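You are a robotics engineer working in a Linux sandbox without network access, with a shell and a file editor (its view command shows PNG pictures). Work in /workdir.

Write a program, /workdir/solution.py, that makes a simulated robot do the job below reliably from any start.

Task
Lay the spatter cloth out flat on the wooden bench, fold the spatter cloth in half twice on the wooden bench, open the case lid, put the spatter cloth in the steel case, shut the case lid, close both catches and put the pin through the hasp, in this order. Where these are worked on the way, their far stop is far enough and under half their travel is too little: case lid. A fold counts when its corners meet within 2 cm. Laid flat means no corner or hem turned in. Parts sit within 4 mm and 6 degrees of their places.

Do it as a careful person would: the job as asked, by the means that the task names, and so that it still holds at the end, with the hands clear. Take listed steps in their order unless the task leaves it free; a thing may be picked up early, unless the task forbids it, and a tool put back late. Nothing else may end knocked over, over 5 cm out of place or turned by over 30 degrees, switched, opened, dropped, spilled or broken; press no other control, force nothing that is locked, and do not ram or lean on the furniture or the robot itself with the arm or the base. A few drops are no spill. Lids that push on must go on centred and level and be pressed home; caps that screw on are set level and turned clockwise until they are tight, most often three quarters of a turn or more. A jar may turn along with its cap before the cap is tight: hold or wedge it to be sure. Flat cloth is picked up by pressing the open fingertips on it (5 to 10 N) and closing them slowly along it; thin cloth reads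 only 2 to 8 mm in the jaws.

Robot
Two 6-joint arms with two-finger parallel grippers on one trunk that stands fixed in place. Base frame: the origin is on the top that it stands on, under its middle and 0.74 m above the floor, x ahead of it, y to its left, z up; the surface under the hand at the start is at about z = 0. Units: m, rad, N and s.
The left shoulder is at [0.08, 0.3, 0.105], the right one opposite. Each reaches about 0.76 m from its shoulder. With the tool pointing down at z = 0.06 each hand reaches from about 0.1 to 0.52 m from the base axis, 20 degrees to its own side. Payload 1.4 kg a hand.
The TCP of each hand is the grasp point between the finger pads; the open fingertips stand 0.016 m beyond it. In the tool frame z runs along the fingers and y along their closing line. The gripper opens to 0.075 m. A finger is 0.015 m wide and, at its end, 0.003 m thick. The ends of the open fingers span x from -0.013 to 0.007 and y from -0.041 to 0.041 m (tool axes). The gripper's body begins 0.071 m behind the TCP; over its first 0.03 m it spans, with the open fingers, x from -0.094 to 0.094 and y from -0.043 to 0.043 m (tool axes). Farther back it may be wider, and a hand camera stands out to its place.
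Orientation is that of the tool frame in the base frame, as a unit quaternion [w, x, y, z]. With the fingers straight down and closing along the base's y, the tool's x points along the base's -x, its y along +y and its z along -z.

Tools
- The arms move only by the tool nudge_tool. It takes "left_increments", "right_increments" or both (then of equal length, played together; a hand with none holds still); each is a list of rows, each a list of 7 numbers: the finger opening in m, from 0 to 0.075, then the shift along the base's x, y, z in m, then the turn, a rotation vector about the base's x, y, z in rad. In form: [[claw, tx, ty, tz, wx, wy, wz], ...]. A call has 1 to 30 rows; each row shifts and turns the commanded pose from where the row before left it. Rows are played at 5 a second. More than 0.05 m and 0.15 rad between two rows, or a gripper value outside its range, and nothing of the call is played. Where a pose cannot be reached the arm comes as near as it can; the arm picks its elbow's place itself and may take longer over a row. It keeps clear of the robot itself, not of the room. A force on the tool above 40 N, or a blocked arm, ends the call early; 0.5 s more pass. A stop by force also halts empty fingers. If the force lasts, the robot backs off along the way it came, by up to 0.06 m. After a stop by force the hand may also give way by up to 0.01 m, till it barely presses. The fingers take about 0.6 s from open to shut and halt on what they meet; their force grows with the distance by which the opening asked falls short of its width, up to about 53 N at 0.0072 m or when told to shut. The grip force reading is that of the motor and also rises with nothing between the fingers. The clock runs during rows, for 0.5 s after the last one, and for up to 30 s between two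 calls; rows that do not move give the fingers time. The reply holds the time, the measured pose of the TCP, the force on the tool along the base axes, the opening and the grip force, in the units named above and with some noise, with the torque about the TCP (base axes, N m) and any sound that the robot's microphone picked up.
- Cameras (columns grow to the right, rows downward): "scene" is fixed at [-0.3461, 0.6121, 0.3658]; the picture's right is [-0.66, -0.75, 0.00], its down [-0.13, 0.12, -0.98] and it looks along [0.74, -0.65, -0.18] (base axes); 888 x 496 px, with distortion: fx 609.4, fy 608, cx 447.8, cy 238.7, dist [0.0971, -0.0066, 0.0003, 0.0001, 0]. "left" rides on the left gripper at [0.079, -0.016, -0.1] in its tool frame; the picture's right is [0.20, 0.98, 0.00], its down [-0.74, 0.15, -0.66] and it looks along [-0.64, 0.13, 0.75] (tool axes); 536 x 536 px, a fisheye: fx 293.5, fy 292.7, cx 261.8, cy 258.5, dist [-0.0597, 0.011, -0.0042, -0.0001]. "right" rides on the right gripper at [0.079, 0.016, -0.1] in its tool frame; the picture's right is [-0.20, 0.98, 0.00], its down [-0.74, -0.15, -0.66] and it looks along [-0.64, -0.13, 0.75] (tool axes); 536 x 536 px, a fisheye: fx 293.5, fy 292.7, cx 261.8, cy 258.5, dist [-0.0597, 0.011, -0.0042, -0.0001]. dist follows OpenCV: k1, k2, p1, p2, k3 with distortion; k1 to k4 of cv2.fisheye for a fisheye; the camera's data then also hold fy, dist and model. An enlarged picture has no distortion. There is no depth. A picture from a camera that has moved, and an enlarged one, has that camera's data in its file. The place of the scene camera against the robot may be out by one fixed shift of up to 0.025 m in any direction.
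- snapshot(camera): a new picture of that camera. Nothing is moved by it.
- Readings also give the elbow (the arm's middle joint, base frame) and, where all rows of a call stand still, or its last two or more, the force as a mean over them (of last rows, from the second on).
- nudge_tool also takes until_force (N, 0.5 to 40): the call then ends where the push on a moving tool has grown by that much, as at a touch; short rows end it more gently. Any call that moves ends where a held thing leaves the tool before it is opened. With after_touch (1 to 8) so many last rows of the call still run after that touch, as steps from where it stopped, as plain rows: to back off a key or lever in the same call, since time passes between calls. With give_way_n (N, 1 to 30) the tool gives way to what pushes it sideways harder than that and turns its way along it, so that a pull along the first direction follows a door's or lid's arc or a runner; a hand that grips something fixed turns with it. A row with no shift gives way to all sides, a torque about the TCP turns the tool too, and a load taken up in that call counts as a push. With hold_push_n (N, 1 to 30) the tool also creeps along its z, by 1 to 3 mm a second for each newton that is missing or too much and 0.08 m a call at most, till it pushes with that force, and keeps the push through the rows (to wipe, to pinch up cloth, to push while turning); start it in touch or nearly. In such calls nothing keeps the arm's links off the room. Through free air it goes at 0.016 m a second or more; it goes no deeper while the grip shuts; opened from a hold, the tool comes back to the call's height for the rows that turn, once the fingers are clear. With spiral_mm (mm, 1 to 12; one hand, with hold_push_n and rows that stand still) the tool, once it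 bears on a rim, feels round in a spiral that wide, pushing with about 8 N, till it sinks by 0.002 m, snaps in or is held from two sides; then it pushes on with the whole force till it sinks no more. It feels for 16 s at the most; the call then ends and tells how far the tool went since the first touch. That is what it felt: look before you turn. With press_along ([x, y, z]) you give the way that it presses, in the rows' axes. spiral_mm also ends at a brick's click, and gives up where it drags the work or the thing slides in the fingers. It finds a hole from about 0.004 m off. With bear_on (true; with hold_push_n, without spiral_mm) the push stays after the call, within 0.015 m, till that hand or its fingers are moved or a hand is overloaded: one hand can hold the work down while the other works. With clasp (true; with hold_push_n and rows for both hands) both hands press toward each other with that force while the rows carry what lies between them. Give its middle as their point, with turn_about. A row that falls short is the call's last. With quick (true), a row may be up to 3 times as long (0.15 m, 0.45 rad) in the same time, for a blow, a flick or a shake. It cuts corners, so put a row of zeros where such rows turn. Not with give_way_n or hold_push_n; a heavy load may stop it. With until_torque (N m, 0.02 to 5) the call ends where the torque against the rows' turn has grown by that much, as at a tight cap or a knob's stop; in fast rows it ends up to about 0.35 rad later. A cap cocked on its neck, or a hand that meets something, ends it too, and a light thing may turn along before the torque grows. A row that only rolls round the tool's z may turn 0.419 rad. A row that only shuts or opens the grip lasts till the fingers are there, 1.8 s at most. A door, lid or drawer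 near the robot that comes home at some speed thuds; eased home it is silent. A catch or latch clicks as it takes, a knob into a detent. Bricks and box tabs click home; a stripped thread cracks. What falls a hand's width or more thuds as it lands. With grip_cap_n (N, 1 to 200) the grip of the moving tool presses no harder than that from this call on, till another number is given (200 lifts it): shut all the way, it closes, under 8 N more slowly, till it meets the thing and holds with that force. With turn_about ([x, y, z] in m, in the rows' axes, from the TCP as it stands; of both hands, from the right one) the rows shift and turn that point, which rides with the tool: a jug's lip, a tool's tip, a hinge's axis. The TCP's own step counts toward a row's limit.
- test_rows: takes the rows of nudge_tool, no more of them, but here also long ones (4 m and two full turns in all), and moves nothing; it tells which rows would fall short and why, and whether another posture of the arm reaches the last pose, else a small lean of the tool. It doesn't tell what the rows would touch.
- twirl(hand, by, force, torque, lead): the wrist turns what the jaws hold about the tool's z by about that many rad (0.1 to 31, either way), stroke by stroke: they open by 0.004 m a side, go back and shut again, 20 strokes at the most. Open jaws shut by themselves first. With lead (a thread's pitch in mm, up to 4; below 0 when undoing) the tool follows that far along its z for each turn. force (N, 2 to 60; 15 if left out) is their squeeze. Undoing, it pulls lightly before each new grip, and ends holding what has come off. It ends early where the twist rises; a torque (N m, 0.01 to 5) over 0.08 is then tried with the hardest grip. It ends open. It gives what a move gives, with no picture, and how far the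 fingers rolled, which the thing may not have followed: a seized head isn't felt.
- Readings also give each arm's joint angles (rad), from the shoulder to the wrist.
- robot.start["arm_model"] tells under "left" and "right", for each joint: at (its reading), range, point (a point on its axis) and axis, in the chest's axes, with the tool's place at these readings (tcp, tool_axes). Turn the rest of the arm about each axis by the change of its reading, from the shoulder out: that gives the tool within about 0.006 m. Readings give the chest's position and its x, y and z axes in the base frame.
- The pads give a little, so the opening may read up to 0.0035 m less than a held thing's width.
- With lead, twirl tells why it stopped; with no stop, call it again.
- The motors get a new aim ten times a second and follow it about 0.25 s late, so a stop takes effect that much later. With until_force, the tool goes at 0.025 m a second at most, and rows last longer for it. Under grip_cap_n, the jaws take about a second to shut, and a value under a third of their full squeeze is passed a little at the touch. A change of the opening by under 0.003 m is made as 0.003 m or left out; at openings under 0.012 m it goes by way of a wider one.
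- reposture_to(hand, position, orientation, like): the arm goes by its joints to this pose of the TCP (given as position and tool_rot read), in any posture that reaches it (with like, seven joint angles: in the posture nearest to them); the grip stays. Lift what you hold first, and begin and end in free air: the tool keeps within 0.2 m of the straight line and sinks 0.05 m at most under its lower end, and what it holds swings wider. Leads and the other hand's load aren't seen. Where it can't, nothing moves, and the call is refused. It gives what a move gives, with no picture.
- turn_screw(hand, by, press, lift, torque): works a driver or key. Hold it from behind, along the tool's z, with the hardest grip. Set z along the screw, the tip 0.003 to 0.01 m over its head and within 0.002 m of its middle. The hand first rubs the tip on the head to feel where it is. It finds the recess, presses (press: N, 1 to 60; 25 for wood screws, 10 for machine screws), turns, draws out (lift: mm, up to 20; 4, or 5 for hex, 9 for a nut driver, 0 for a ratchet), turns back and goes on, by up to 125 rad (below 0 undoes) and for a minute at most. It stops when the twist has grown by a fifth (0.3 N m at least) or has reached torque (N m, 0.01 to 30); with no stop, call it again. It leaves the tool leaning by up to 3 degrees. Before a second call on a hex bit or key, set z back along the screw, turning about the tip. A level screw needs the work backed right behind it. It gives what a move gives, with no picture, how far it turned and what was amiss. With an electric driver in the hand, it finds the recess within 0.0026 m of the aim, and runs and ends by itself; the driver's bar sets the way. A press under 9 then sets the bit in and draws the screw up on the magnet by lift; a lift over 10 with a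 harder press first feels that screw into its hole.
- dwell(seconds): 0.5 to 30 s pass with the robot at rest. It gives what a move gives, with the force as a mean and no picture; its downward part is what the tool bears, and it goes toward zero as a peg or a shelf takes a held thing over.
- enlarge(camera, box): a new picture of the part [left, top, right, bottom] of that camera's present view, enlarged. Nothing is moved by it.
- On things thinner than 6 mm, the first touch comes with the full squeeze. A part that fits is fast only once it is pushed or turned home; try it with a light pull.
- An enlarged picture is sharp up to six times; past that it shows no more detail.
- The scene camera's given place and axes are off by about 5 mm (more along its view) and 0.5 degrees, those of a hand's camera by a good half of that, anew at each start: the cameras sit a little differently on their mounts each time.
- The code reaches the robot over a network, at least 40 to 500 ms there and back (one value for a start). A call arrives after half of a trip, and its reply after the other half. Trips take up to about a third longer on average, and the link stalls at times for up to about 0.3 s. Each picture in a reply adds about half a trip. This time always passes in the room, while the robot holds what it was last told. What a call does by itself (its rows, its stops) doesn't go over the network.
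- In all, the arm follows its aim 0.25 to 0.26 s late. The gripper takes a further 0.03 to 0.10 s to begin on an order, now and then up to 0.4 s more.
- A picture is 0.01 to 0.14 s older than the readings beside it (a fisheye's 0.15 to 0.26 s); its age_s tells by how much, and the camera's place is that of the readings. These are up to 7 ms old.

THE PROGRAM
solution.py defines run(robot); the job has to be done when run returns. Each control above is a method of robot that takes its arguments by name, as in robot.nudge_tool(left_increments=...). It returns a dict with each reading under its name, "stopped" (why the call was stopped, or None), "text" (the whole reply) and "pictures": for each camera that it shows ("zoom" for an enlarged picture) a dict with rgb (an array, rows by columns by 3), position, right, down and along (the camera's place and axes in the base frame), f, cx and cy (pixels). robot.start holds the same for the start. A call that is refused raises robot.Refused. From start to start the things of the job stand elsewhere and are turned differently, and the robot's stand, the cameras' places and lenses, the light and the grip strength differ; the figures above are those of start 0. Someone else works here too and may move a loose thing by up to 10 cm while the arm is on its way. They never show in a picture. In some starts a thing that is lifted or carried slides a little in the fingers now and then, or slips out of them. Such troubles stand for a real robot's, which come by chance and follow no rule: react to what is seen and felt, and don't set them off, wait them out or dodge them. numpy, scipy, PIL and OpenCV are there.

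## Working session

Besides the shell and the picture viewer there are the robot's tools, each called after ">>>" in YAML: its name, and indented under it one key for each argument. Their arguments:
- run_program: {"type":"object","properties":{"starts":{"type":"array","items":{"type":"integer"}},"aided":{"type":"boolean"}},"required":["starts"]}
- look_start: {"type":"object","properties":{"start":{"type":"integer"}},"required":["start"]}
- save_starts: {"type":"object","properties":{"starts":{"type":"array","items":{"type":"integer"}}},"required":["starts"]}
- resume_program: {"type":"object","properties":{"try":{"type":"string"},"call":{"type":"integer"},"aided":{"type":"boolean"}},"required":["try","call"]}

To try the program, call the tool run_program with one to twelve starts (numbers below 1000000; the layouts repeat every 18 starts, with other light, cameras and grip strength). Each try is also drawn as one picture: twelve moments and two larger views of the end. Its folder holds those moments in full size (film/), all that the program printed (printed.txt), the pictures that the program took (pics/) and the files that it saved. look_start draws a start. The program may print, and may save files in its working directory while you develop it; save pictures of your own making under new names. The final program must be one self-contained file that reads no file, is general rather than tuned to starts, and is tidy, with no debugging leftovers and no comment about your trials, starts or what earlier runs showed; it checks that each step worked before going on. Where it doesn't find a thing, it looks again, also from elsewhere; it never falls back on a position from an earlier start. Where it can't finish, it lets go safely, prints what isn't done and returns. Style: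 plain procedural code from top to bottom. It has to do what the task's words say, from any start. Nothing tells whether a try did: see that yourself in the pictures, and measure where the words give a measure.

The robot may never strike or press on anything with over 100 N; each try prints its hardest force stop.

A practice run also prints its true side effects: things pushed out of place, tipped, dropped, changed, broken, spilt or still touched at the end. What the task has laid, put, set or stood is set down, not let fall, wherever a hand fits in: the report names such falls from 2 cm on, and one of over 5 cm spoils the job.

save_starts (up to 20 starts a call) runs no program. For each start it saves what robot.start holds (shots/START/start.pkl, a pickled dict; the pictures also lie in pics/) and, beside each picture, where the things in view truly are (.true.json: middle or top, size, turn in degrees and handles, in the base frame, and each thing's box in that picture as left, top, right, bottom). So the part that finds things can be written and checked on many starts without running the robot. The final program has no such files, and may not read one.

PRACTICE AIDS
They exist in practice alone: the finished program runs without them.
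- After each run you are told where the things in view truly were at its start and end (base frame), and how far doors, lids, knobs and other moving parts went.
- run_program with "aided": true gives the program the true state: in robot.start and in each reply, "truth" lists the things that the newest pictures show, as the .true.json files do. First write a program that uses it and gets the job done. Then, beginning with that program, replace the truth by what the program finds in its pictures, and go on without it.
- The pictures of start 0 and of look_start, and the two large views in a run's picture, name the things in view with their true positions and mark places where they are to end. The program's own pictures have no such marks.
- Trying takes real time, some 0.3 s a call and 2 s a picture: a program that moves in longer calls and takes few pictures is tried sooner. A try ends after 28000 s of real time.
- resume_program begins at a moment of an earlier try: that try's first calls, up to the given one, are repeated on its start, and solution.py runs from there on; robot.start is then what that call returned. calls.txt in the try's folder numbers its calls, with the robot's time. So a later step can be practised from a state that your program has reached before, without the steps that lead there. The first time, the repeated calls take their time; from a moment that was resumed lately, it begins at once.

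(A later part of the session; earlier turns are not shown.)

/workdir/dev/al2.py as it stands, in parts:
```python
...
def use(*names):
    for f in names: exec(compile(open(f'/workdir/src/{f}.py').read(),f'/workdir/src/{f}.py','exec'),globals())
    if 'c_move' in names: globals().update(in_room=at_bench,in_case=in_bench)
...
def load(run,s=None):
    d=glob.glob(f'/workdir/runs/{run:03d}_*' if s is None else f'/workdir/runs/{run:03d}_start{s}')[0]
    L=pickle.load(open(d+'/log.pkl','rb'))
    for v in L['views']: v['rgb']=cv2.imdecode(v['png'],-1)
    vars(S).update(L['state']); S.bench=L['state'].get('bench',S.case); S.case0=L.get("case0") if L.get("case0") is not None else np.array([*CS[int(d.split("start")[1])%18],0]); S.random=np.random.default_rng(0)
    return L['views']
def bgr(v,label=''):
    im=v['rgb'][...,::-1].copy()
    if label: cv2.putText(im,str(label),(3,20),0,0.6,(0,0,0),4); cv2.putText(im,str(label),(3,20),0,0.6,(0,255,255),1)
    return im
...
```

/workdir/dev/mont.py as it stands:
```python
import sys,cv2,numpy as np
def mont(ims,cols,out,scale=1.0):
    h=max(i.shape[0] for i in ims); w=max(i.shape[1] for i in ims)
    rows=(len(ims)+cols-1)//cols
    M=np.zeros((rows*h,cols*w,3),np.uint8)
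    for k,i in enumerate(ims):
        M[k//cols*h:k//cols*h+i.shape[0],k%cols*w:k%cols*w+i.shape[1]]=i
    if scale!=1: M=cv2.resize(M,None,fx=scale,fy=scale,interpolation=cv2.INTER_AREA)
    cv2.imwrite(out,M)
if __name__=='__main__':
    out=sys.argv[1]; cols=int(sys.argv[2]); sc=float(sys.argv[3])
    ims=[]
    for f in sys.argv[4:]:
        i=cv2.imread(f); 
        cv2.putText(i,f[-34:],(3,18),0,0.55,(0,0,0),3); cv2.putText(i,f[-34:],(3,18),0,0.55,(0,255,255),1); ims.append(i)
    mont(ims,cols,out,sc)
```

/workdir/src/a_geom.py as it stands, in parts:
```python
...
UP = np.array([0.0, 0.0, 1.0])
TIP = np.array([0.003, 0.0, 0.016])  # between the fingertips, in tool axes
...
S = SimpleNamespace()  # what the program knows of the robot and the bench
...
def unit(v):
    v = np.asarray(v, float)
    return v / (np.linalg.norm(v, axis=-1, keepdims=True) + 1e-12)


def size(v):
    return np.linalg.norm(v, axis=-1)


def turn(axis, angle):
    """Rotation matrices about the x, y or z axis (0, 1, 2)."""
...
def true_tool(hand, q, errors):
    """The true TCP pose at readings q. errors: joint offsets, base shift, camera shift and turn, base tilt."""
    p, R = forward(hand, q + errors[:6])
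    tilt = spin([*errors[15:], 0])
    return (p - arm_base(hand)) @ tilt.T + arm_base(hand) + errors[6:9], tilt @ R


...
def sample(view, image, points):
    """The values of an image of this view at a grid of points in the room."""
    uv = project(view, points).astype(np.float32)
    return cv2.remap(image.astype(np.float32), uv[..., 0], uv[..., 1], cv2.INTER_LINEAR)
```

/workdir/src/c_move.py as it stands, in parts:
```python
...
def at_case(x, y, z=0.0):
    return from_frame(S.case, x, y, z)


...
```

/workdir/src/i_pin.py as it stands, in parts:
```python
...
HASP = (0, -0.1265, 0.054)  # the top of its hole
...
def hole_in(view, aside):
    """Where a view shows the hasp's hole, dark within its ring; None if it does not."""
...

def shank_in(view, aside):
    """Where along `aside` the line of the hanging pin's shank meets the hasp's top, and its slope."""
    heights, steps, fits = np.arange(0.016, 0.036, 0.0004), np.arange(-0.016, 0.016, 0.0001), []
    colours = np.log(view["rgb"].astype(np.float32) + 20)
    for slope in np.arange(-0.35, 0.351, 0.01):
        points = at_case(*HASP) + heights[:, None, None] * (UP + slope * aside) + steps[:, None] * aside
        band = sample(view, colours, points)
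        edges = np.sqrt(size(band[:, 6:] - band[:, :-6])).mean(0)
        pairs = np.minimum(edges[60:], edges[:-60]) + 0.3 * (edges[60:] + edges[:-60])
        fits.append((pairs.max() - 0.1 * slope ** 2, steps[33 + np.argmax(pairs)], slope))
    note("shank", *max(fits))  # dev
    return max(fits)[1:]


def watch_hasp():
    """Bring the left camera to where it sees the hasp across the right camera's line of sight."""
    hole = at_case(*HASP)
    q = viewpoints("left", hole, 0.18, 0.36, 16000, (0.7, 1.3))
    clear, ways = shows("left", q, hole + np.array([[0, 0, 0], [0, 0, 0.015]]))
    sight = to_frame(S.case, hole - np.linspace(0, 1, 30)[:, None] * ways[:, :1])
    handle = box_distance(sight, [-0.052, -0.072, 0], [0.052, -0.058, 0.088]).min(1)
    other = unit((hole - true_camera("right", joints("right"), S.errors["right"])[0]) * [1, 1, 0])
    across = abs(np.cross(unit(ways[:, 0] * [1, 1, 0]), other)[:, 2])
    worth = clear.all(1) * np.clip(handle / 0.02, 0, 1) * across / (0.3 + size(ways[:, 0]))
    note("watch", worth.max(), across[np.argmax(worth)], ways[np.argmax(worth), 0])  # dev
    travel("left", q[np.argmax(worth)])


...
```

```bash
cd /workdir; for s in 109 17 14 5; do echo "=== $s"; grep -E "\] hole|\] shank|\] aim|aim_pin/close_up|\] locate" runs/042_start$s/log.txt | sed -E 's/ w=[0-9]+//; s/(close_up).*/\1/' | cut -c1-150 | awk '/view/{printf "v%s ", $4; next} /hole|shank/{$1="";$2=""; printf "%s |", $0; next} {print}' | (if [ $s = 109 ]; then tail -12 | head -5; else head -7; fi); done; cat dev/al2.py | head -30
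```

```text
=== 109
v155   hole 0.3382 [38.0,37.0] |  shank 0.3941 0.0126 0.35 |v156   hole 0.6204 [168.0,83.0] |  shank 0.8043 -0.011 0.14 |[621 t=1031] aim [-0.0212,-0.0105,0.0] [0.3495,-0.1588,0.0] truth [0.0851,-0.1664,0.037] 26
[643 t=1071] locate [0.0011,0.0009,0.002] [0.0017,0.0028,0.0042] 214 [0.32,0.095,0.004] 0
v163   hole 0.6744 [211.0,77.0] |  shank 1.393 -0.0084 -0.03 |v164   hole 0.5596 [165.0,79.0] |  shank 0.9126 0.0008 3.331e-16 |[662 t=1099] aim [0.005,-0.006,0.0] [-0.0163,0.0259,0.0] truth [-0.001,-0.0005,0.034] 0
v165   hole 0.6379 [214.0,78.0] |  shank 1.357 -0.0058 -0.03 |v166   hole 0.5562 [163.0,77.0] |  shank 0.7268 -0.0009 0.01 |[668 t=1104] aim [0.0027,-0.005,0.0] [-0.0235,0.0188,0.0] truth [0.004,-0.0065,0.034] 1
v167   hole 0.6531 [204.0,85.0] |  shank 1.335 -0.0035 -0.01 |v168   hole 0.5618 [162.0,77.0] |  shank 0.5417 0.0006 3.331e-16 |[674 t=1110] aim [0.0033,-0.003,0.0] [-0.0055,0.0089,0.0] truth [0.006,-0.0105,0.034] 1
=== 17
[384 t=754] locate [0.0007,0.0023,-0.0004] [0.001,0.0014,0.0027] 217 [0.32,0.196,0.004] 0
v88   hole 0.7008 [153.0,94.0] |  shank 1.348 -0.0067 0.02 |v89   hole 0.574 [169.0,93.0] |  shank 0.8788 -0.0017 0.02 |[403 t=781] aim [0.0021,-0.0112,0.0] [-0.0034,-0.0315,0.0] truth [0.001,0.0055,0.035] 1
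v90   hole 0.6664 [157.0,93.0] |  shank 1.404 0.0032 -0.01 |v91   hole 0.636 [169.0,91.0] |  shank 0.6805 0.0043 0.01 |[409 t=787] aim [0.0011,0.0021,0.0] [-0.0126,0.001,0.0] truth [0.002,-0.0065,0.034] 1
v92   hole 0.734 [163.0,89.0] |  shank 1.508 0.0024 -0.01 |v93   hole 0.6324 [172.0,88.0] |  shank 0.5588 0.002 3.331e-16 |[415 t=792] aim [-0.0001,0.0008,0.0] [-0.0056,0.0087,0.0] truth [0.004,-0.0045,0.039] 1
v94   hole 0.6764 [162.0,87.0] |  shank 1.487 0.002 -0.02 |v95   hole 0.6292 [173.0,90.0] |  shank 0.8224 0.0025 3.331e-16 |[433 t=811] aim [-0.0001,0.0008,0.0] [-0.0134,0.0149,0.0] truth [0.004,-0.0045,0.037] 0
v96   hole 0.6823 [176.0,92.0] |  shank 1.524 0.003 -0.02 |v97   hole 0.6299 [170.0,90.0] |  shank 0.6517 0.0013 0.02 |[453 t=833] aim [-0.0008,-0.0,0.0] [-0.0251,0.0021,0.0] truth [0.004,-0.0045,0.036] 1
v98   hole 0.7032 [163.0,91.0] |  shank 1.496 0.0026 -0.01 |v99   hole 0.6234 [181.0,84.0] |  shank 0.5892 -0.0002 0.02 |[470 t=851] aim [-0.0009,-0.0004,0.0] [-0.0197,-0.0068,0.0] truth [0.004,-0.0045,0.038] 0
=== 14
[505 t=805] locate [-0.0004,0.0026,0.0035] [0.0026,0.0039,0.0054] 231 [0.32,0.095,0.004] 0
v97   hole 0.7855 [152.0,85.0] |  shank 1.311 -0.0079 -0.02 |v98   hole 0.6024 [163.0,92.0] |  shank 0.8853 -0.0007 0.04 |[524 t=826] aim [0.0026,-0.0098,0.0] [-0.0406,-0.0108,0.0] truth [0.0,0.0025,0.038] 2
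v99   hole 0.7559 [166.0,94.0] |  shank 1.278 -0.0037 -0.01 |v100   hole 0.576 [161.0,92.0] |  shank 0.7061 0.0033 0.03 |[530 t=830] aim [0.0043,-0.005,0.0] [-0.0267,-0.014,0.0] truth [0.002,-0.0065,0.037] 2
v101   hole 0.7561 [166.0,93.0] |  shank 1.331 -0.0015 -0.01 |v102   hole 0.5681 [166.0,90.0] |  shank 0.3559 -0.0017 0.1 |[536 t=833] aim [-0.0002,-0.0066,0.0] [-0.0732,-0.071,0.0] truth [0.0069,-0.0105,0.041] 2
v103   hole 0.7923 [143.0,86.0] |  shank 1.312 0.0003 -0.03 |v104   hole 0.5597 [164.0,90.0] |  shank 0.2718 -0.0094 0.35 |[543 t=837] aim [-0.0069,-0.0104,0.0] [-0.2446,-0.2667,0.0] truth [0.0119,-0.0156,0.038] 4
v105   hole 0.8325 [145.0,82.0] |  shank 0.4928 0.0125 0.34 |v106   hole 0.5359 [163.0,90.0] |  shank 0.2294 -0.0034 -0.1 |[550 t=842] aim [-0.0104,0.0062,0.0] [0.2605,-0.2198,0.0] truth [0.0149,-0.0156,0.041] 24
v107   hole 0.731 [136.0,73.0] |  shank 0.7841 0.0064 0.22 |v108   hole 0.6027 [179.0,94.0] |  shank 0.2389 0.006 0.32 |[557 t=847] aim [-0.0015,0.008,0.0] [-0.1641,-0.3329,0.0] truth [-0.005,-0.0075,0.041] 33
=== 5
[489 t=824] locate [0.0,-0.0007,0.0018] [0.002,0.003,0.0061] 236 [0.32,0.095,0.004] 0
v94   hole 0.6583 [193.0,75.0] |  shank 1.363 0.0003 -0.02 |v95   hole 0.5155 [155.0,87.0] |  shank 0.9621 0.0025 0.01 |[505 t=847] aim [0.0002,0.0019,0.0] [-0.0175,0.0111,0.0] truth [-0.001,-0.0005,0.037] 1
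v96   hole 0.7242 [217.0,75.0] |  shank 1.37 -0.0101 -0.03 |v97   hole 0.543 [155.0,90.0] |  shank 0.9672 0.0019 0.01 |[511 t=851] aim [0.0044,-0.0082,0.0] [-0.0225,0.0201,0.0] truth [-0.001,0.0015,0.037] 1
v98   hole 0.6983 [198.0,84.0] |  shank 1.328 0.0078 -0.01 |v99   hole 0.5238 [153.0,90.0] |  shank 0.6856 0.0003 0.02 |[517 t=856] aim [-0.0048,0.0051,0.0] [-0.0197,-0.0056,0.0] truth [0.004,-0.0045,0.039] 1
v100   hole 0.6825 [208.0,75.0] |  shank 1.363 0.0004 -0.01 |v101   hole 0.5087 [152.0,89.0] |  shank 0.9604 0.0033 0.01 |[523 t=860] aim [0.0004,0.0023,0.0] [-0.0126,0.0021,0.0] truth [-0.001,-0.0015,0.037] 1
v102   hole 0.6767 [181.0,73.0] |  shank 1.367 -0.0013 -0.02 |v103   hole 0.5355 [151.0,89.0] |  shank 0.9622 0.0013 0.01 |[529 t=864] aim [-0.0004,-0.0003,0.0] [-0.0176,0.0111,0.0] truth [0.0,0.0015,0.038] 1
import sys,glob,json,os,pickle,time
sys.path.insert(0,'/workdir/dev')
from mont import mont
def use(*names):
    for f in names: exec(compile(open(f'/workdir/src/{f}.py').read(),f'/workdir/src/{f}.py','exec'),globals())
    if 'c_move' in names: globals().update(in_room=at_bench,in_case=in_bench)
def note(*a): pass
use('a_geom')
np.set_printoptions(suppress=True,precision=4,linewidth=170)
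def oldshots(d):
    out=[]; last=None
    for e in pickle.load(open(d+'/log.pkl','rb')):
        if 'left_position' in e: last=e
        if 'rgb' in e and e['cam'] in SIDE:
            c=dict(e['pictures'][e['cam']]); c.update(rgb=e['rgb'],hand=e['cam'],q=read_joints(last,e['cam']),grip=last[e['cam']+'_grip_width'],tag=e['tag'],truth=e.get('truth')); out.append(c)
    return out
def startpkl(s): return pickle.load(open(f'/workdir/shots/{s}/start.pkl','rb'))
CS=[(.37,.095),(.32,.095),(.32,.095),(.37,.045),(.42,.095),(.32,.095),(.42,.095),(.42,.045),(.32,.145),(.37,.095),(.42,.095),(.32,.095),(.42,.045),(.37,.145),(.32,.095),(.32,.095),(.32,.145),(.32,.195)]
def load(run,s=None):
    d=glob.glob(f'/workdir/runs/{run:03d}_*' if s is None else f'/workdir/runs/{run:03d}_start{s}')[0]
    L=pickle.load(open(d+'/log.pkl','rb'))
    for v in L['views']: v['rgb']=cv2.imdecode(v['png'],-1)
    vars(S).update(L['state']); S.bench=L['state'].get('bench',S.case); S.case0=L.get("case0") if L.get("case0") is not None else np.array([*CS[int(d.split("start")[1])%18],0]); S.random=np.random.default_rng(0)
    return L['views']
def bgr(v,label=''):
    im=v['rgb'][...,::-1].copy()
    if label: cv2.putText(im,str(label),(3,20),0,0.6,(0,0,0),4); cv2.putText(im,str(label),(3,20),0,0.6,(0,255,255),1)
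    return im
def dots(im,v,P,col=(255,0,255),r=2):
    for u in project(v,np.reshape(P,(-1,3))):
```

```bash
cd /workdir; cat > /tmp/p1.py <<'E'
exec(open('/workdir/dev/al2.py').read()); use('b_calib','c_move','d_hold','e_see')
ims=[]
for s,ids in ((109,(163,164,165,166)),(17,(88,89,92,93)),(14,(97,98,99,100)),(5,(94,95,102,103))):
    V=load(42,s)
    for i in ids: ims.append(cv2.resize(bgr(V[i],f'{s} v{i} {V[i]["hand"]}'),(330,330)))
cv2.imwrite('dev/a.png',np.vstack([np.hstack(ims[k:k+4]) for k in range(0,16,4)]))
E
python3 /tmp/p1.py
```

```text
(no output)
```

View /workdir/dev/a.png

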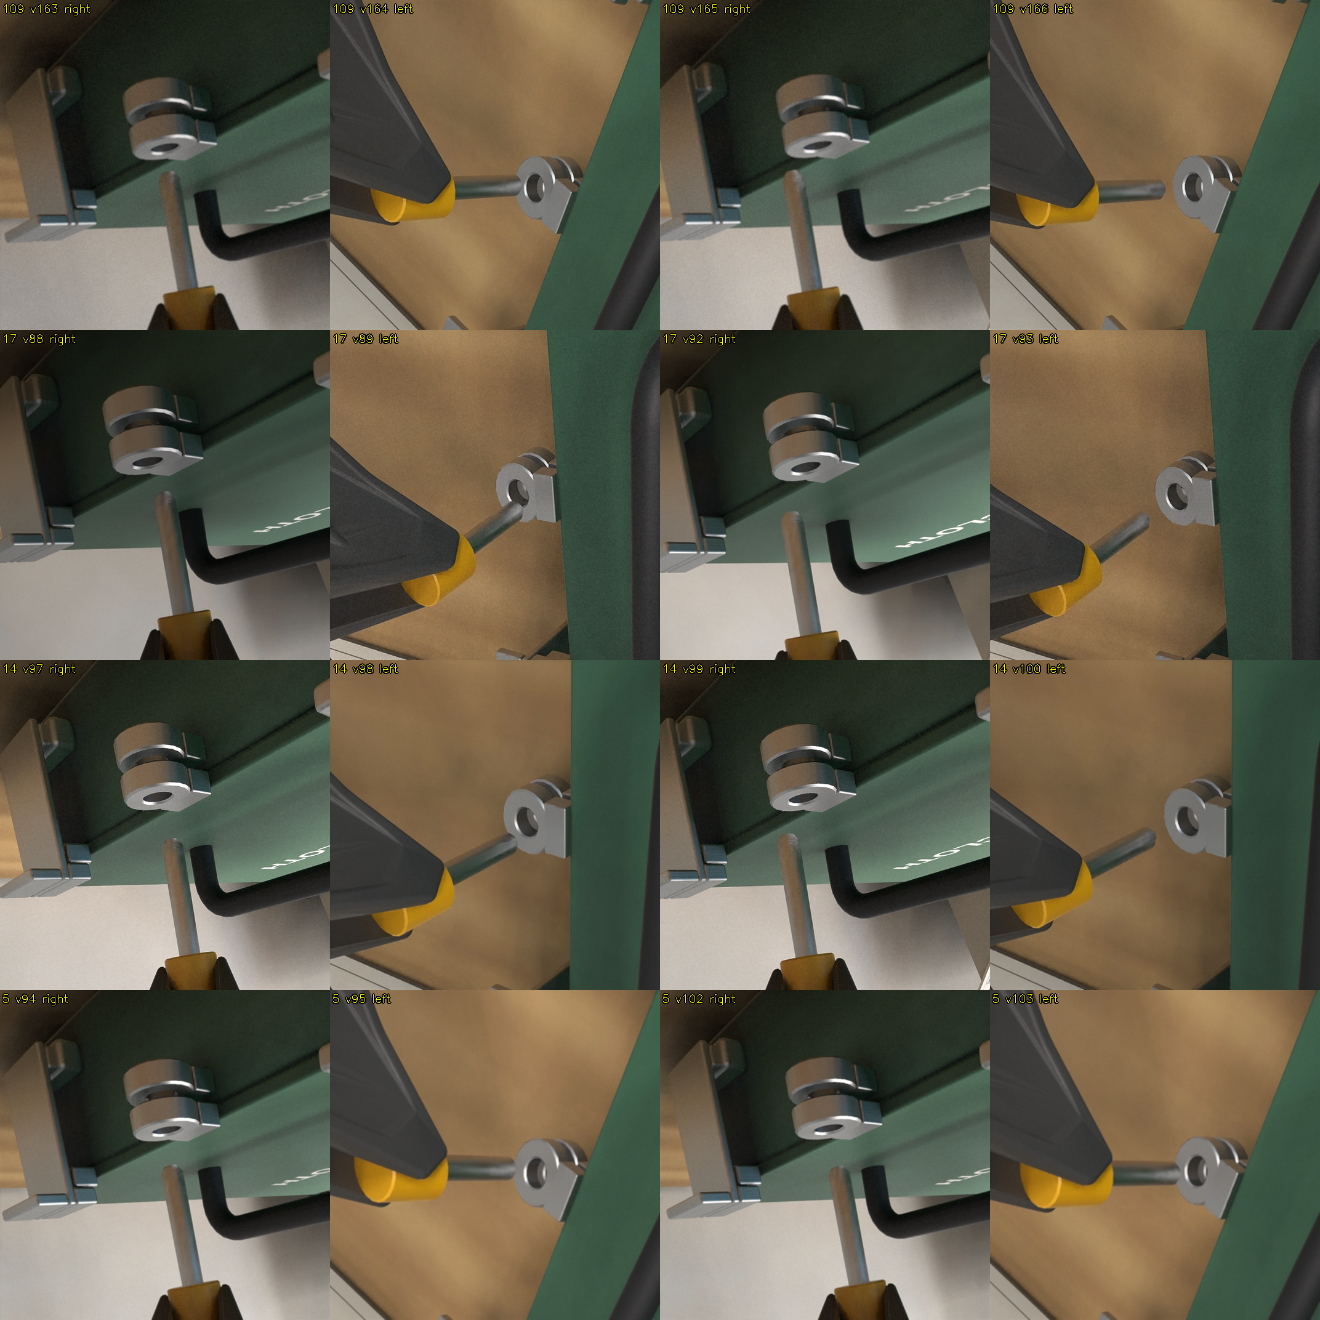

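```bash
cd /workdir; grep -H "passed its limit" runs/042_start*/log.txt | sed -E 's/runs.042_//; s/ w=[0-9]+//; s/ M \[.*//' | cut -c1-170
python3 - <<'E'
import re
s=open('/workdir/src/i_pin.py').read()
old=s[s.index('def shank_in('):s.index('def watch_hasp')]
new='''def shank_in(view, aside, tip, within):
    """Where along `aside` the line of the hanging pin's shank meets the hasp's top, and its slope.

    The line passes `within` so much of the fingertips at `tip`."""
    heights, steps, fits = np.arange(0.016, 0.036, 0.0004), np.arange(-0.019, 0.019, 0.0001), []
    colours, hole = np.log(view["rgb"].astype(np.float32) + 20), at_case(*HASP)
    across, up, _ = np.linalg.solve(np.c_[aside, UP, view["eye"] - tip], view["eye"] - hole)
    for slope in np.arange(-0.35, 0.351, 0.01):
        band = sample(view, colours, hole + heights[:, None, None] * (UP + slope * aside) + steps[:, None] * aside)
        edges = np.sqrt(size(band[:, 6:] - band[:, :-6])).mean(0)
        pairs = np.minimum(edges[60:], edges[:-60]) + 0.3 * (edges[60:] + edges[:-60])
        pairs *= abs(steps[33:-33] + slope * up - across) < within
        fits.append((pairs.max() - 0.1 * slope ** 2, steps[33 + np.argmax(pairs)], slope))
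    note("shank", *max(fits), "off tip", max(fits)[1] + max(fits)[2] * up - across)  # dev
    return max(fits)[1:]


'''
s=s.replace(old,new)
open('/workdir/src/i_pin.py','w').write(s)
E
cat > /tmp/p2.py <<'E'
exec(open('/workdir/dev/al2.py').read()); use('b_calib','c_move','d_hold','e_see','i_pin')
out=[]
def note(*a): out.append(a)
for s in (109,17,14,5,115,116,6,120,121):
  try: V=load(42,s)
  except Exception: continue
  n=0
  for i,v in enumerate(V):
    if 'aim_pin' in v['where'] and v['hand']=='right':
        S.case=v['case']; p,R=true_tool('right',v['q'],S.errors['right']); tip=p+R@TIP
        t=v['truth']; rel=np.array(t['locking pin']['centre'])-(np.array(t['steel case']['centre'])*[1,1,0]+turn(2,np.radians(t['steel case']['yaw']))@HASP)
        if size(rel[:2])>.016: continue
        sights=[];o=[]
        for w,within in ((v,.003),(V[i+1],.009)):
            aside=unit(np.cross(at_case(*HASP)-w['eye'],UP)); hole=hole_in(w,aside); off,sl=shank_in(w,aside,tip,within); o.append(out[-1])
            sights.append([*aside,(hole-at_case(*HASP))@aside-off,sl])
        miss,lean=np.linalg.lstsq(np.array(sights)[:,:3],np.array(sights)[:,3:],rcond=None)[0].T
        print(s,i,'miss',(1000*miss[:2]).round(1),'true',(-1000*rel[:2]).round(1),'lean',lean[:2].round(2),t['locking pin'].get('tilt'),'score %.2f %.2f offtip %.1f %.1f'%(o[0][1],o[1][1],1000*o[0][-1],1000*o[1][-1]))
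        n+=1
        if n>2: break
E
python3 /tmp/p2.py
```

```text
start14/log.txt:[246 t=404]     drag/set_on/bear_down/shift r 1 tip [-0.1959,-0.4771,0.0033] F [0.9,-0.6,-0.1]
start16/log.txt:[432 t=765]     bring_pin/move_pin/take_pin/shift l 3 tip [-0.1492,0.0723,0.0111] F [-1.9,0.8,-1.3]
start16/log.txt:[437 t=770]     bring_pin/move_pin/take_pin/fingers l 7 tip [-0.165,0.0734,0.0143] F [-0.3,1.7,2.8]
start17/log.txt:[179 t=353]     drag/set_on/bear_down/shift r 1 tip [-0.1548,-0.4696,0.0017] F [0.0,0.3,0.4]
start5/log.txt:[317 t=547]     drag/set_on/bear_down/shift r 1 tip [-0.1862,-0.4904,0.0021] F [-0.3,0.7,-0.1]
109 97 miss [1.4 2.2] true [2.  1.5] lean [-0.01 -0.01] 0 score 1.22 0.85 offtip 0.2 2.8
109 99 miss [-2.7  6.8] true [-2.   6.5] lean [-0.02 -0.02] 0 score 1.24 0.67 offtip 0.4 4.7
109 101 miss [-8.  10.6] true [-5.  12.5] lean [-0.09 -0.1 ] 0 score 1.20 0.41 offtip 0.4 6.4
17 88 miss [-1.6 -5.4] true [-1.  -5.5] lean [-0.01 -0.01] 1 score 1.30 0.88 offtip -0.0 0.8
17 90 miss [-2.2  7.6] true [-2.   6.5] lean [-0.01 -0.01] 2 score 1.20 0.69 offtip 0.0 1.1
17 92 miss [-3.6  5.7] true [-4.   4.5] lean [-0.01 -0.01] 1 score 1.19 0.56 offtip 0.0 0.8
14 97 miss [-1.4 -3.5] true [-0.  -2.5] lean [-0.02 -0.04] 2 score 1.30 0.89 offtip 0.2 3.5
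14 99 miss [-2.8  6.1] true [-2.   6.5] lean [-0.02 -0.03] 2 score 1.24 0.71 offtip 0.2 4.0
14 101 miss [-10.    8.1] true [-7.  10.5] lean [-0.07 -0.1 ] 2 score 1.16 0.37 offtip 0.2 5.8
5 94 miss [0.2 1.9] true [1.  0.5] lean [-0.02  0.01] 1 score 1.37 0.96 offtip 0.3 5.4
5 96 miss [ 0.2 -0.6] true [ 1.  -1.5] lean [-0.01  0.  ] 1 score 1.33 0.97 offtip 0.5 6.7
5 98 miss [-4.9  5. ] true [-4.   4.5] lean [-0.03 -0.01] 1 score 1.33 0.69 offtip 0.5 6.6
115 113 miss [-5.5 -1.7] true [-6.  -1.5] lean [-0.   -0.01] 1 score 1.44 1.17 offtip 0.0 0.6
115 115 miss [0.6 1.6] true [-0.   0.5] lean [ 0.02 -0.  ] 1 score 1.37 1.08 offtip 0.1 2.9
115 117 miss [0.3 0.1] true [-0.  -0.5] lean [ 0.02 -0.  ] 1 score 1.37 1.09 offtip 0.1 3.2
116 95 miss [2.1 0. ] true [ 2.  -0.5] lean [0.01 0.01] 1 score 1.33 1.16 offtip 0.1 6.2
116 97 miss [ 2.1 -0.2] true [ 2.  -1.5] lean [0.01 0.01] 1 score 1.32 1.16 offtip 0.1 6.0
116 99 miss [-6.1  3.9] true [-7.   2.5] lean [0.02 0.02] 1 score 1.31 0.84 offtip 0.0 4.9
6 130 miss [-6.  -3.3] true [-6.  -3.5] lean [0.01 0.02] 1 score 1.33 0.82 offtip 0.0 0.4
6 132 miss [-0.   0.7] true [-0.  -0.5] lean [0.01 0.02] 1 score 1.26 0.77 offtip 0.1 -0.0
120 91 miss [12.9  2.9] true [ 3.  -4.5] lean [0.19 0.16] 23 score 1.00 0.44 offtip 0.0 7.8
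120 93 miss [7.5 2.2] true [-5.  -3.5] lean [0.31 0.12] 18 score 1.30 0.66 offtip 0.6 2.7
120 95 miss [-4.1 21.9] true [-2.  -2.5] lean [ 0.   -0.02] 2 score 1.32 0.67 offtip 0.8 0.6
121 83 miss [-1.7 -1. ] true [-1.  -1.5] lean [-0.02 -0.  ] 0 score 1.33 0.72 offtip 0.1 4.1
121 85 miss [ 0.2 -0.1] true [ 1.  -1.5] lean [-0.01  0.  ] 0 score 1.31 0.71 offtip 0.2 3.4
```

```bash
cd /workdir; for p in "14 246" "17 179" "5 317"; do set -- $p; grep -E "^\[($(($2-3))|$(($2-2))|$(($2-1))|$2|$(($2+1))) " runs/042_start$1/log.txt | sed -E 's/ w=[0-9]+//; s/ w 0.*//' | cut -c1-150; grep -E "^\[[0-9]+ .*\] drag " runs/042_start$1/log.txt | awk -v n=$2 '{c=substr($1,2)+0; if (c<n) l=$0} END{print l}' | cut -c1-200; done; cat src/h_case.py
```

```text
[243 t=402]     set_on/hover/travel r 21 tip [-0.195,-0.4818,0.0581] F [0.5,-0.9,0.7] M [0.01,0.02,-0.03]
[244 t=403]     drag/set_on/bear_down r 3 tip [-0.1949,-0.4803,0.0133] F [-0.4,0.7,1.3] M [0.02,0.02,0.03]
[245 t=403]     drag/set_on/bear_down/settle r 1 tip [-0.1945,-0.4798,0.0094] F [-0.7,0.2,0.6] M [0.0,0.01,0.03]
[246 t=404]     drag/set_on/bear_down/shift r 1 tip [-0.1959,-0.4771,0.0033] F [0.9,-0.6,-0.1] M [0.01,0.03,0.03]
[247 t=406]     pull_out/drag/set_on/bear_down r 5 tip [-0.194,-0.4783,0.002] F [0.5,-0.6,4.7] M [0.04,-0.03,-0.03]
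[242 t=396 w=750] drag left -0.08808 [-0.1805,-0.1954,0.0] [-0.1805,-0.199,0.0] right 0.2432 [-0.1942,-0.4492,0.0] [-0.1942,-0.461,0.0]
[176 t=349]     set_on/hover/travel r 15 tip [-0.1453,-0.4625,0.075] F [-0.1,0.2,0.1] M [-0.03,-0.03,0.02]
[177 t=351]     drag/set_on/bear_down r 4 tip [-0.1552,-0.4694,0.0117] F [0.8,1.4,0.7] M [0.0,0.01,-0.02]
[178 t=352]     drag/set_on/bear_down/settle r 1 tip [-0.1545,-0.4692,0.0093] F [0.2,-0.4,0.5] M [-0.04,0.03,0.0]
[179 t=353]     drag/set_on/bear_down/shift r 1 tip [-0.1548,-0.4696,0.0017] F [0.0,0.3,0.4] M [0.03,0.02,0.0]
[180 t=355]     pull_out/drag/set_on/bear_down r 5 tip [-0.1554,-0.4697,0.0011] F [-1.6,-0.1,4.7] M [-0.04,0.05,0.0]
[175 t=344 w=676] drag left -0.01073 [-0.1552,-0.1688,0.0] [-0.1554,-0.199,0.0] right 0.2661 [-0.1546,-0.4387,-0.0] [-0.1546,-0.461,0.0]
[314 t=543]     set_on/hover/travel r 27 tip [-0.1831,-0.492,0.061] F [0.8,-1.4,0.9] M [0.05,0.04,0.03]
[315 t=545]     drag/set_on/bear_down r 3 tip [-0.1825,-0.4926,0.0122] F [-0.8,-0.8,1.2] M [-0.01,0.03,-0.02]
[316 t=546]     drag/set_on/bear_down/settle r 1 tip [-0.1828,-0.4904,0.0085] F [-0.2,-1.1,0.5] M [-0.02,0.0,0.0]
[317 t=547]     drag/set_on/bear_down/shift r 1 tip [-0.1862,-0.4904,0.0021] F [-0.3,0.7,-0.1] M [0.0,0.05,0.03]
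[318 t=548]     pull_out/drag/set_on/bear_down r 5 tip [-0.1844,-0.4919,0.0013] F [0.5,-1.5,3.8] M [0.01,0.01,-0.02]
[313 t=536 w=1051] drag left -0.0992 [-0.1842,-0.1948,0.0] [-0.1842,-0.199,0.0] right 0.4125 [-0.1822,-0.4602,0.0] [-0.1822,-0.461,0.0]


# ---------------------------------------------------------------- the lid and the catches

HINGE, HANDLE = np.array([0, 0.115, 0.05]), np.array([0, -0.065, 0.081])  # in the case's frame, when shut
LID_STOP = np.radians(102)
CATCH_PIVOT, CATCH_TAB = np.array([0, -0.118, 0.015]), np.array([0, -0.135, 0.0625])
CATCH_OPEN, CATCH_X = np.radians(50), (-0.07, 0.07)


def swung(points, pivot, angle):
    """Where points of the case lie in the room when turned by angles about an axis along the hinge."""
    return at_case(*np.moveaxis((turn(0, angle) @ (points - pivot)[..., None])[..., 0] + pivot, -1, 0))


def best_path(hand, options, grip, **room):
    """Of several (cost, fingertip places, tool axes), the one that leaves the arm the most room."""
    costs = []
    for cost, tips, R in options:
        q = joints_at(hand, np.r_[tips, tips - 0.045 * R[:, :, 2]], np.r_[R, R])
        costs.append(cost + np.nan_to_num(strain(hand, q, grip, **room) + 0.03 * (q[:, 4:] ** 2).sum(1), nan=1e6).max())
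    note("best_path", hand, min(costs), options[np.argmin(costs)][2][0][:, 2], options[np.argmin(costs)][2][0][:, 0])  # dev
    if min(costs) > 6:
        raise Failed("a place is out of reach")
    return options[np.argmin(costs)][1:]


def swing_lid(first, last):
    """Take the lid's handle with the left hand and swing it from one angle to another. True if the hand kept it."""
    angles, options = np.linspace(first, last, 30), []
    for x, lean, share in itertools.product((0, 0.02), np.arange(-0.4, 1.01, 0.1), (0.7, 0.6, 0.5)):
        R = turn(2, S.case[2]) @ turn(0, -share * angles) @ hand_axes(0, lean)
        options.append((5 * x + lean ** 2 + (0.7 - share) ** 2, swung(HANDLE + [x, 0, 0], HINGE, -angles) + 0.011 * R[:, :, 2], R))
    tips, R = best_path("left", options, 0.012, case=False)
    travel("left", joints_at("left", tips[0] - 0.045 * R[0, :, 2], R[0]), grip=0.032)
    look("left")  # dev
    go("left", tips[0] - 0.018 * R[0, :, 2], R[0], step=0.02)
    settle({"left": tips[0] - 0.018 * R[0, :, 2]}, 0.002)
    shift(["left"], 0.018 * R[0, :, 2], 0.01)
    settle({"left": tips[0]}, 0.003)
    fingers(["left"], [0] * 6, grip_cap_n=15)
    look("left")  # dev
    path = joints_at("left", tips, R)
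    kept = 0.004 < width("left") < 0.02 and not follow({"left": path[:26]}, 0.015) and not follow({"left": path[25:]}, 0.005)
    kept = kept and 0.004 < width("left") < 0.02
    note("lid", kept, tip_pose("left")[0] - tips[-1], D.truth["case lid"]["now"])  # dev
    scene()  # dev
    fingers(["left"], [0.02, 0.03, 0.03], grip_cap_n=200)
    shift(["left"], -0.045 * R[-1, :, 2], 0.02)
    return kept


def open_lid():
    for _ in range(3):
        if not locate_case("right"):
            break
        park("right")
        swing_lid(0, LID_STOP + 0.02)
        if lid_is_up():
            S.lid_open = True
            return
    raise Failed("the lid is not open")


def lid_is_up():
    """True if the green of the lid stands high behind the hinge."""
    S.lid_open, was_open = True, S.lid_open
    park("left")
    x, y = np.meshgrid(np.linspace(-0.08, 0.08, 5), np.linspace(-0.1, -0.03, 4))
    spots = swung(np.stack([x, y, 0 * x + 0.05], -1), HINGE, -LID_STOP)
    view = look_over("right", spots, distance=0.45, from_side=True)
    S.lid_open = was_open
    green = sample(view, greenness(view["rgb"]), spots)
    note("lid up?", np.mean(green > 0.1), D.truth["case lid"]["now"])  # dev
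    return np.mean(green > 0.1) > 0.6


def shut_lid():
    for _ in range(3):
        park("right")
        swing_lid(LID_STOP, -0.03)
        if not lid_is_up():
            S.lid_open = False
            if locate_case("right"):
                return
            break
    raise Failed("the lid is not shut")


def clicked():
    return "click" in S.reply["text"]


def push_catch(x):
    """Lift a catch's tab along its arc on the slanting side of the right hand's shut fingers. True if it clicks home."""
    angles, options, inward = np.linspace(CATCH_OPEN + 0.2, 0.1, 20), [], level(S.case[2] + np.pi / 2)
    tabs = swung(CATCH_TAB + [x, 0, 0], CATCH_PIVOT, angles)
    for slant, roll, bearing in itertools.product((0.7, 0.8, 0.9), np.arange(4) * np.pi / 2, (-0.2, 0, 0.2)):
        R = turn(2, heading(inward) + bearing) @ turn(1, -slant) @ turn(2, roll) @ DOWN
        face = unit(np.cross(R[:, 2], -level(S.case[2])))
        thick = np.interp(face @ R[:, 0], [-1, 0, 1], [0.016, 0.006, 0.008])
        options.append(((slant - 0.8) ** 2 + bearing ** 2, tabs + 0.011 * R[:, 2] - thick * face, np.array([R] * len(tabs))))
    tips, R = best_path("right", options, 0, case=False)
    ready = tips[0] - 0.04 * inward + 0.015 * UP
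    travel("right", joints_at("right", ready + 0.04 * UP, R[0]), grip=0, floor=0.02)
    go("right", ready, R[0], step=0.02)
    go("right", tips[0], R[0], step=0.015)
    settle({"right": tips[0]}, 0.002)
    stopped = follow({"right": joints_at("right", tips, R)}, 0.006)
    for _ in range(8):
        if clicked() or stopped or -(S.reply["right_force"] @ inward) > 15:
            break
        stopped = shift(["right"], 0.004 * inward)
    home = clicked()
    shift(["right"], -0.05 * R[0, :, 2] - 0.02 * inward)
    scene(); note("catch", home, [(k, t["now"]) for k, t in D.truth.items() if "catch" in k])  # dev
    return home or clicked()


def close_catches():
    for x in CATCH_X:
        if not (push_catch(x) or locate_case("right") and push_catch(x)):
            raise Failed("a catch did not click")
```

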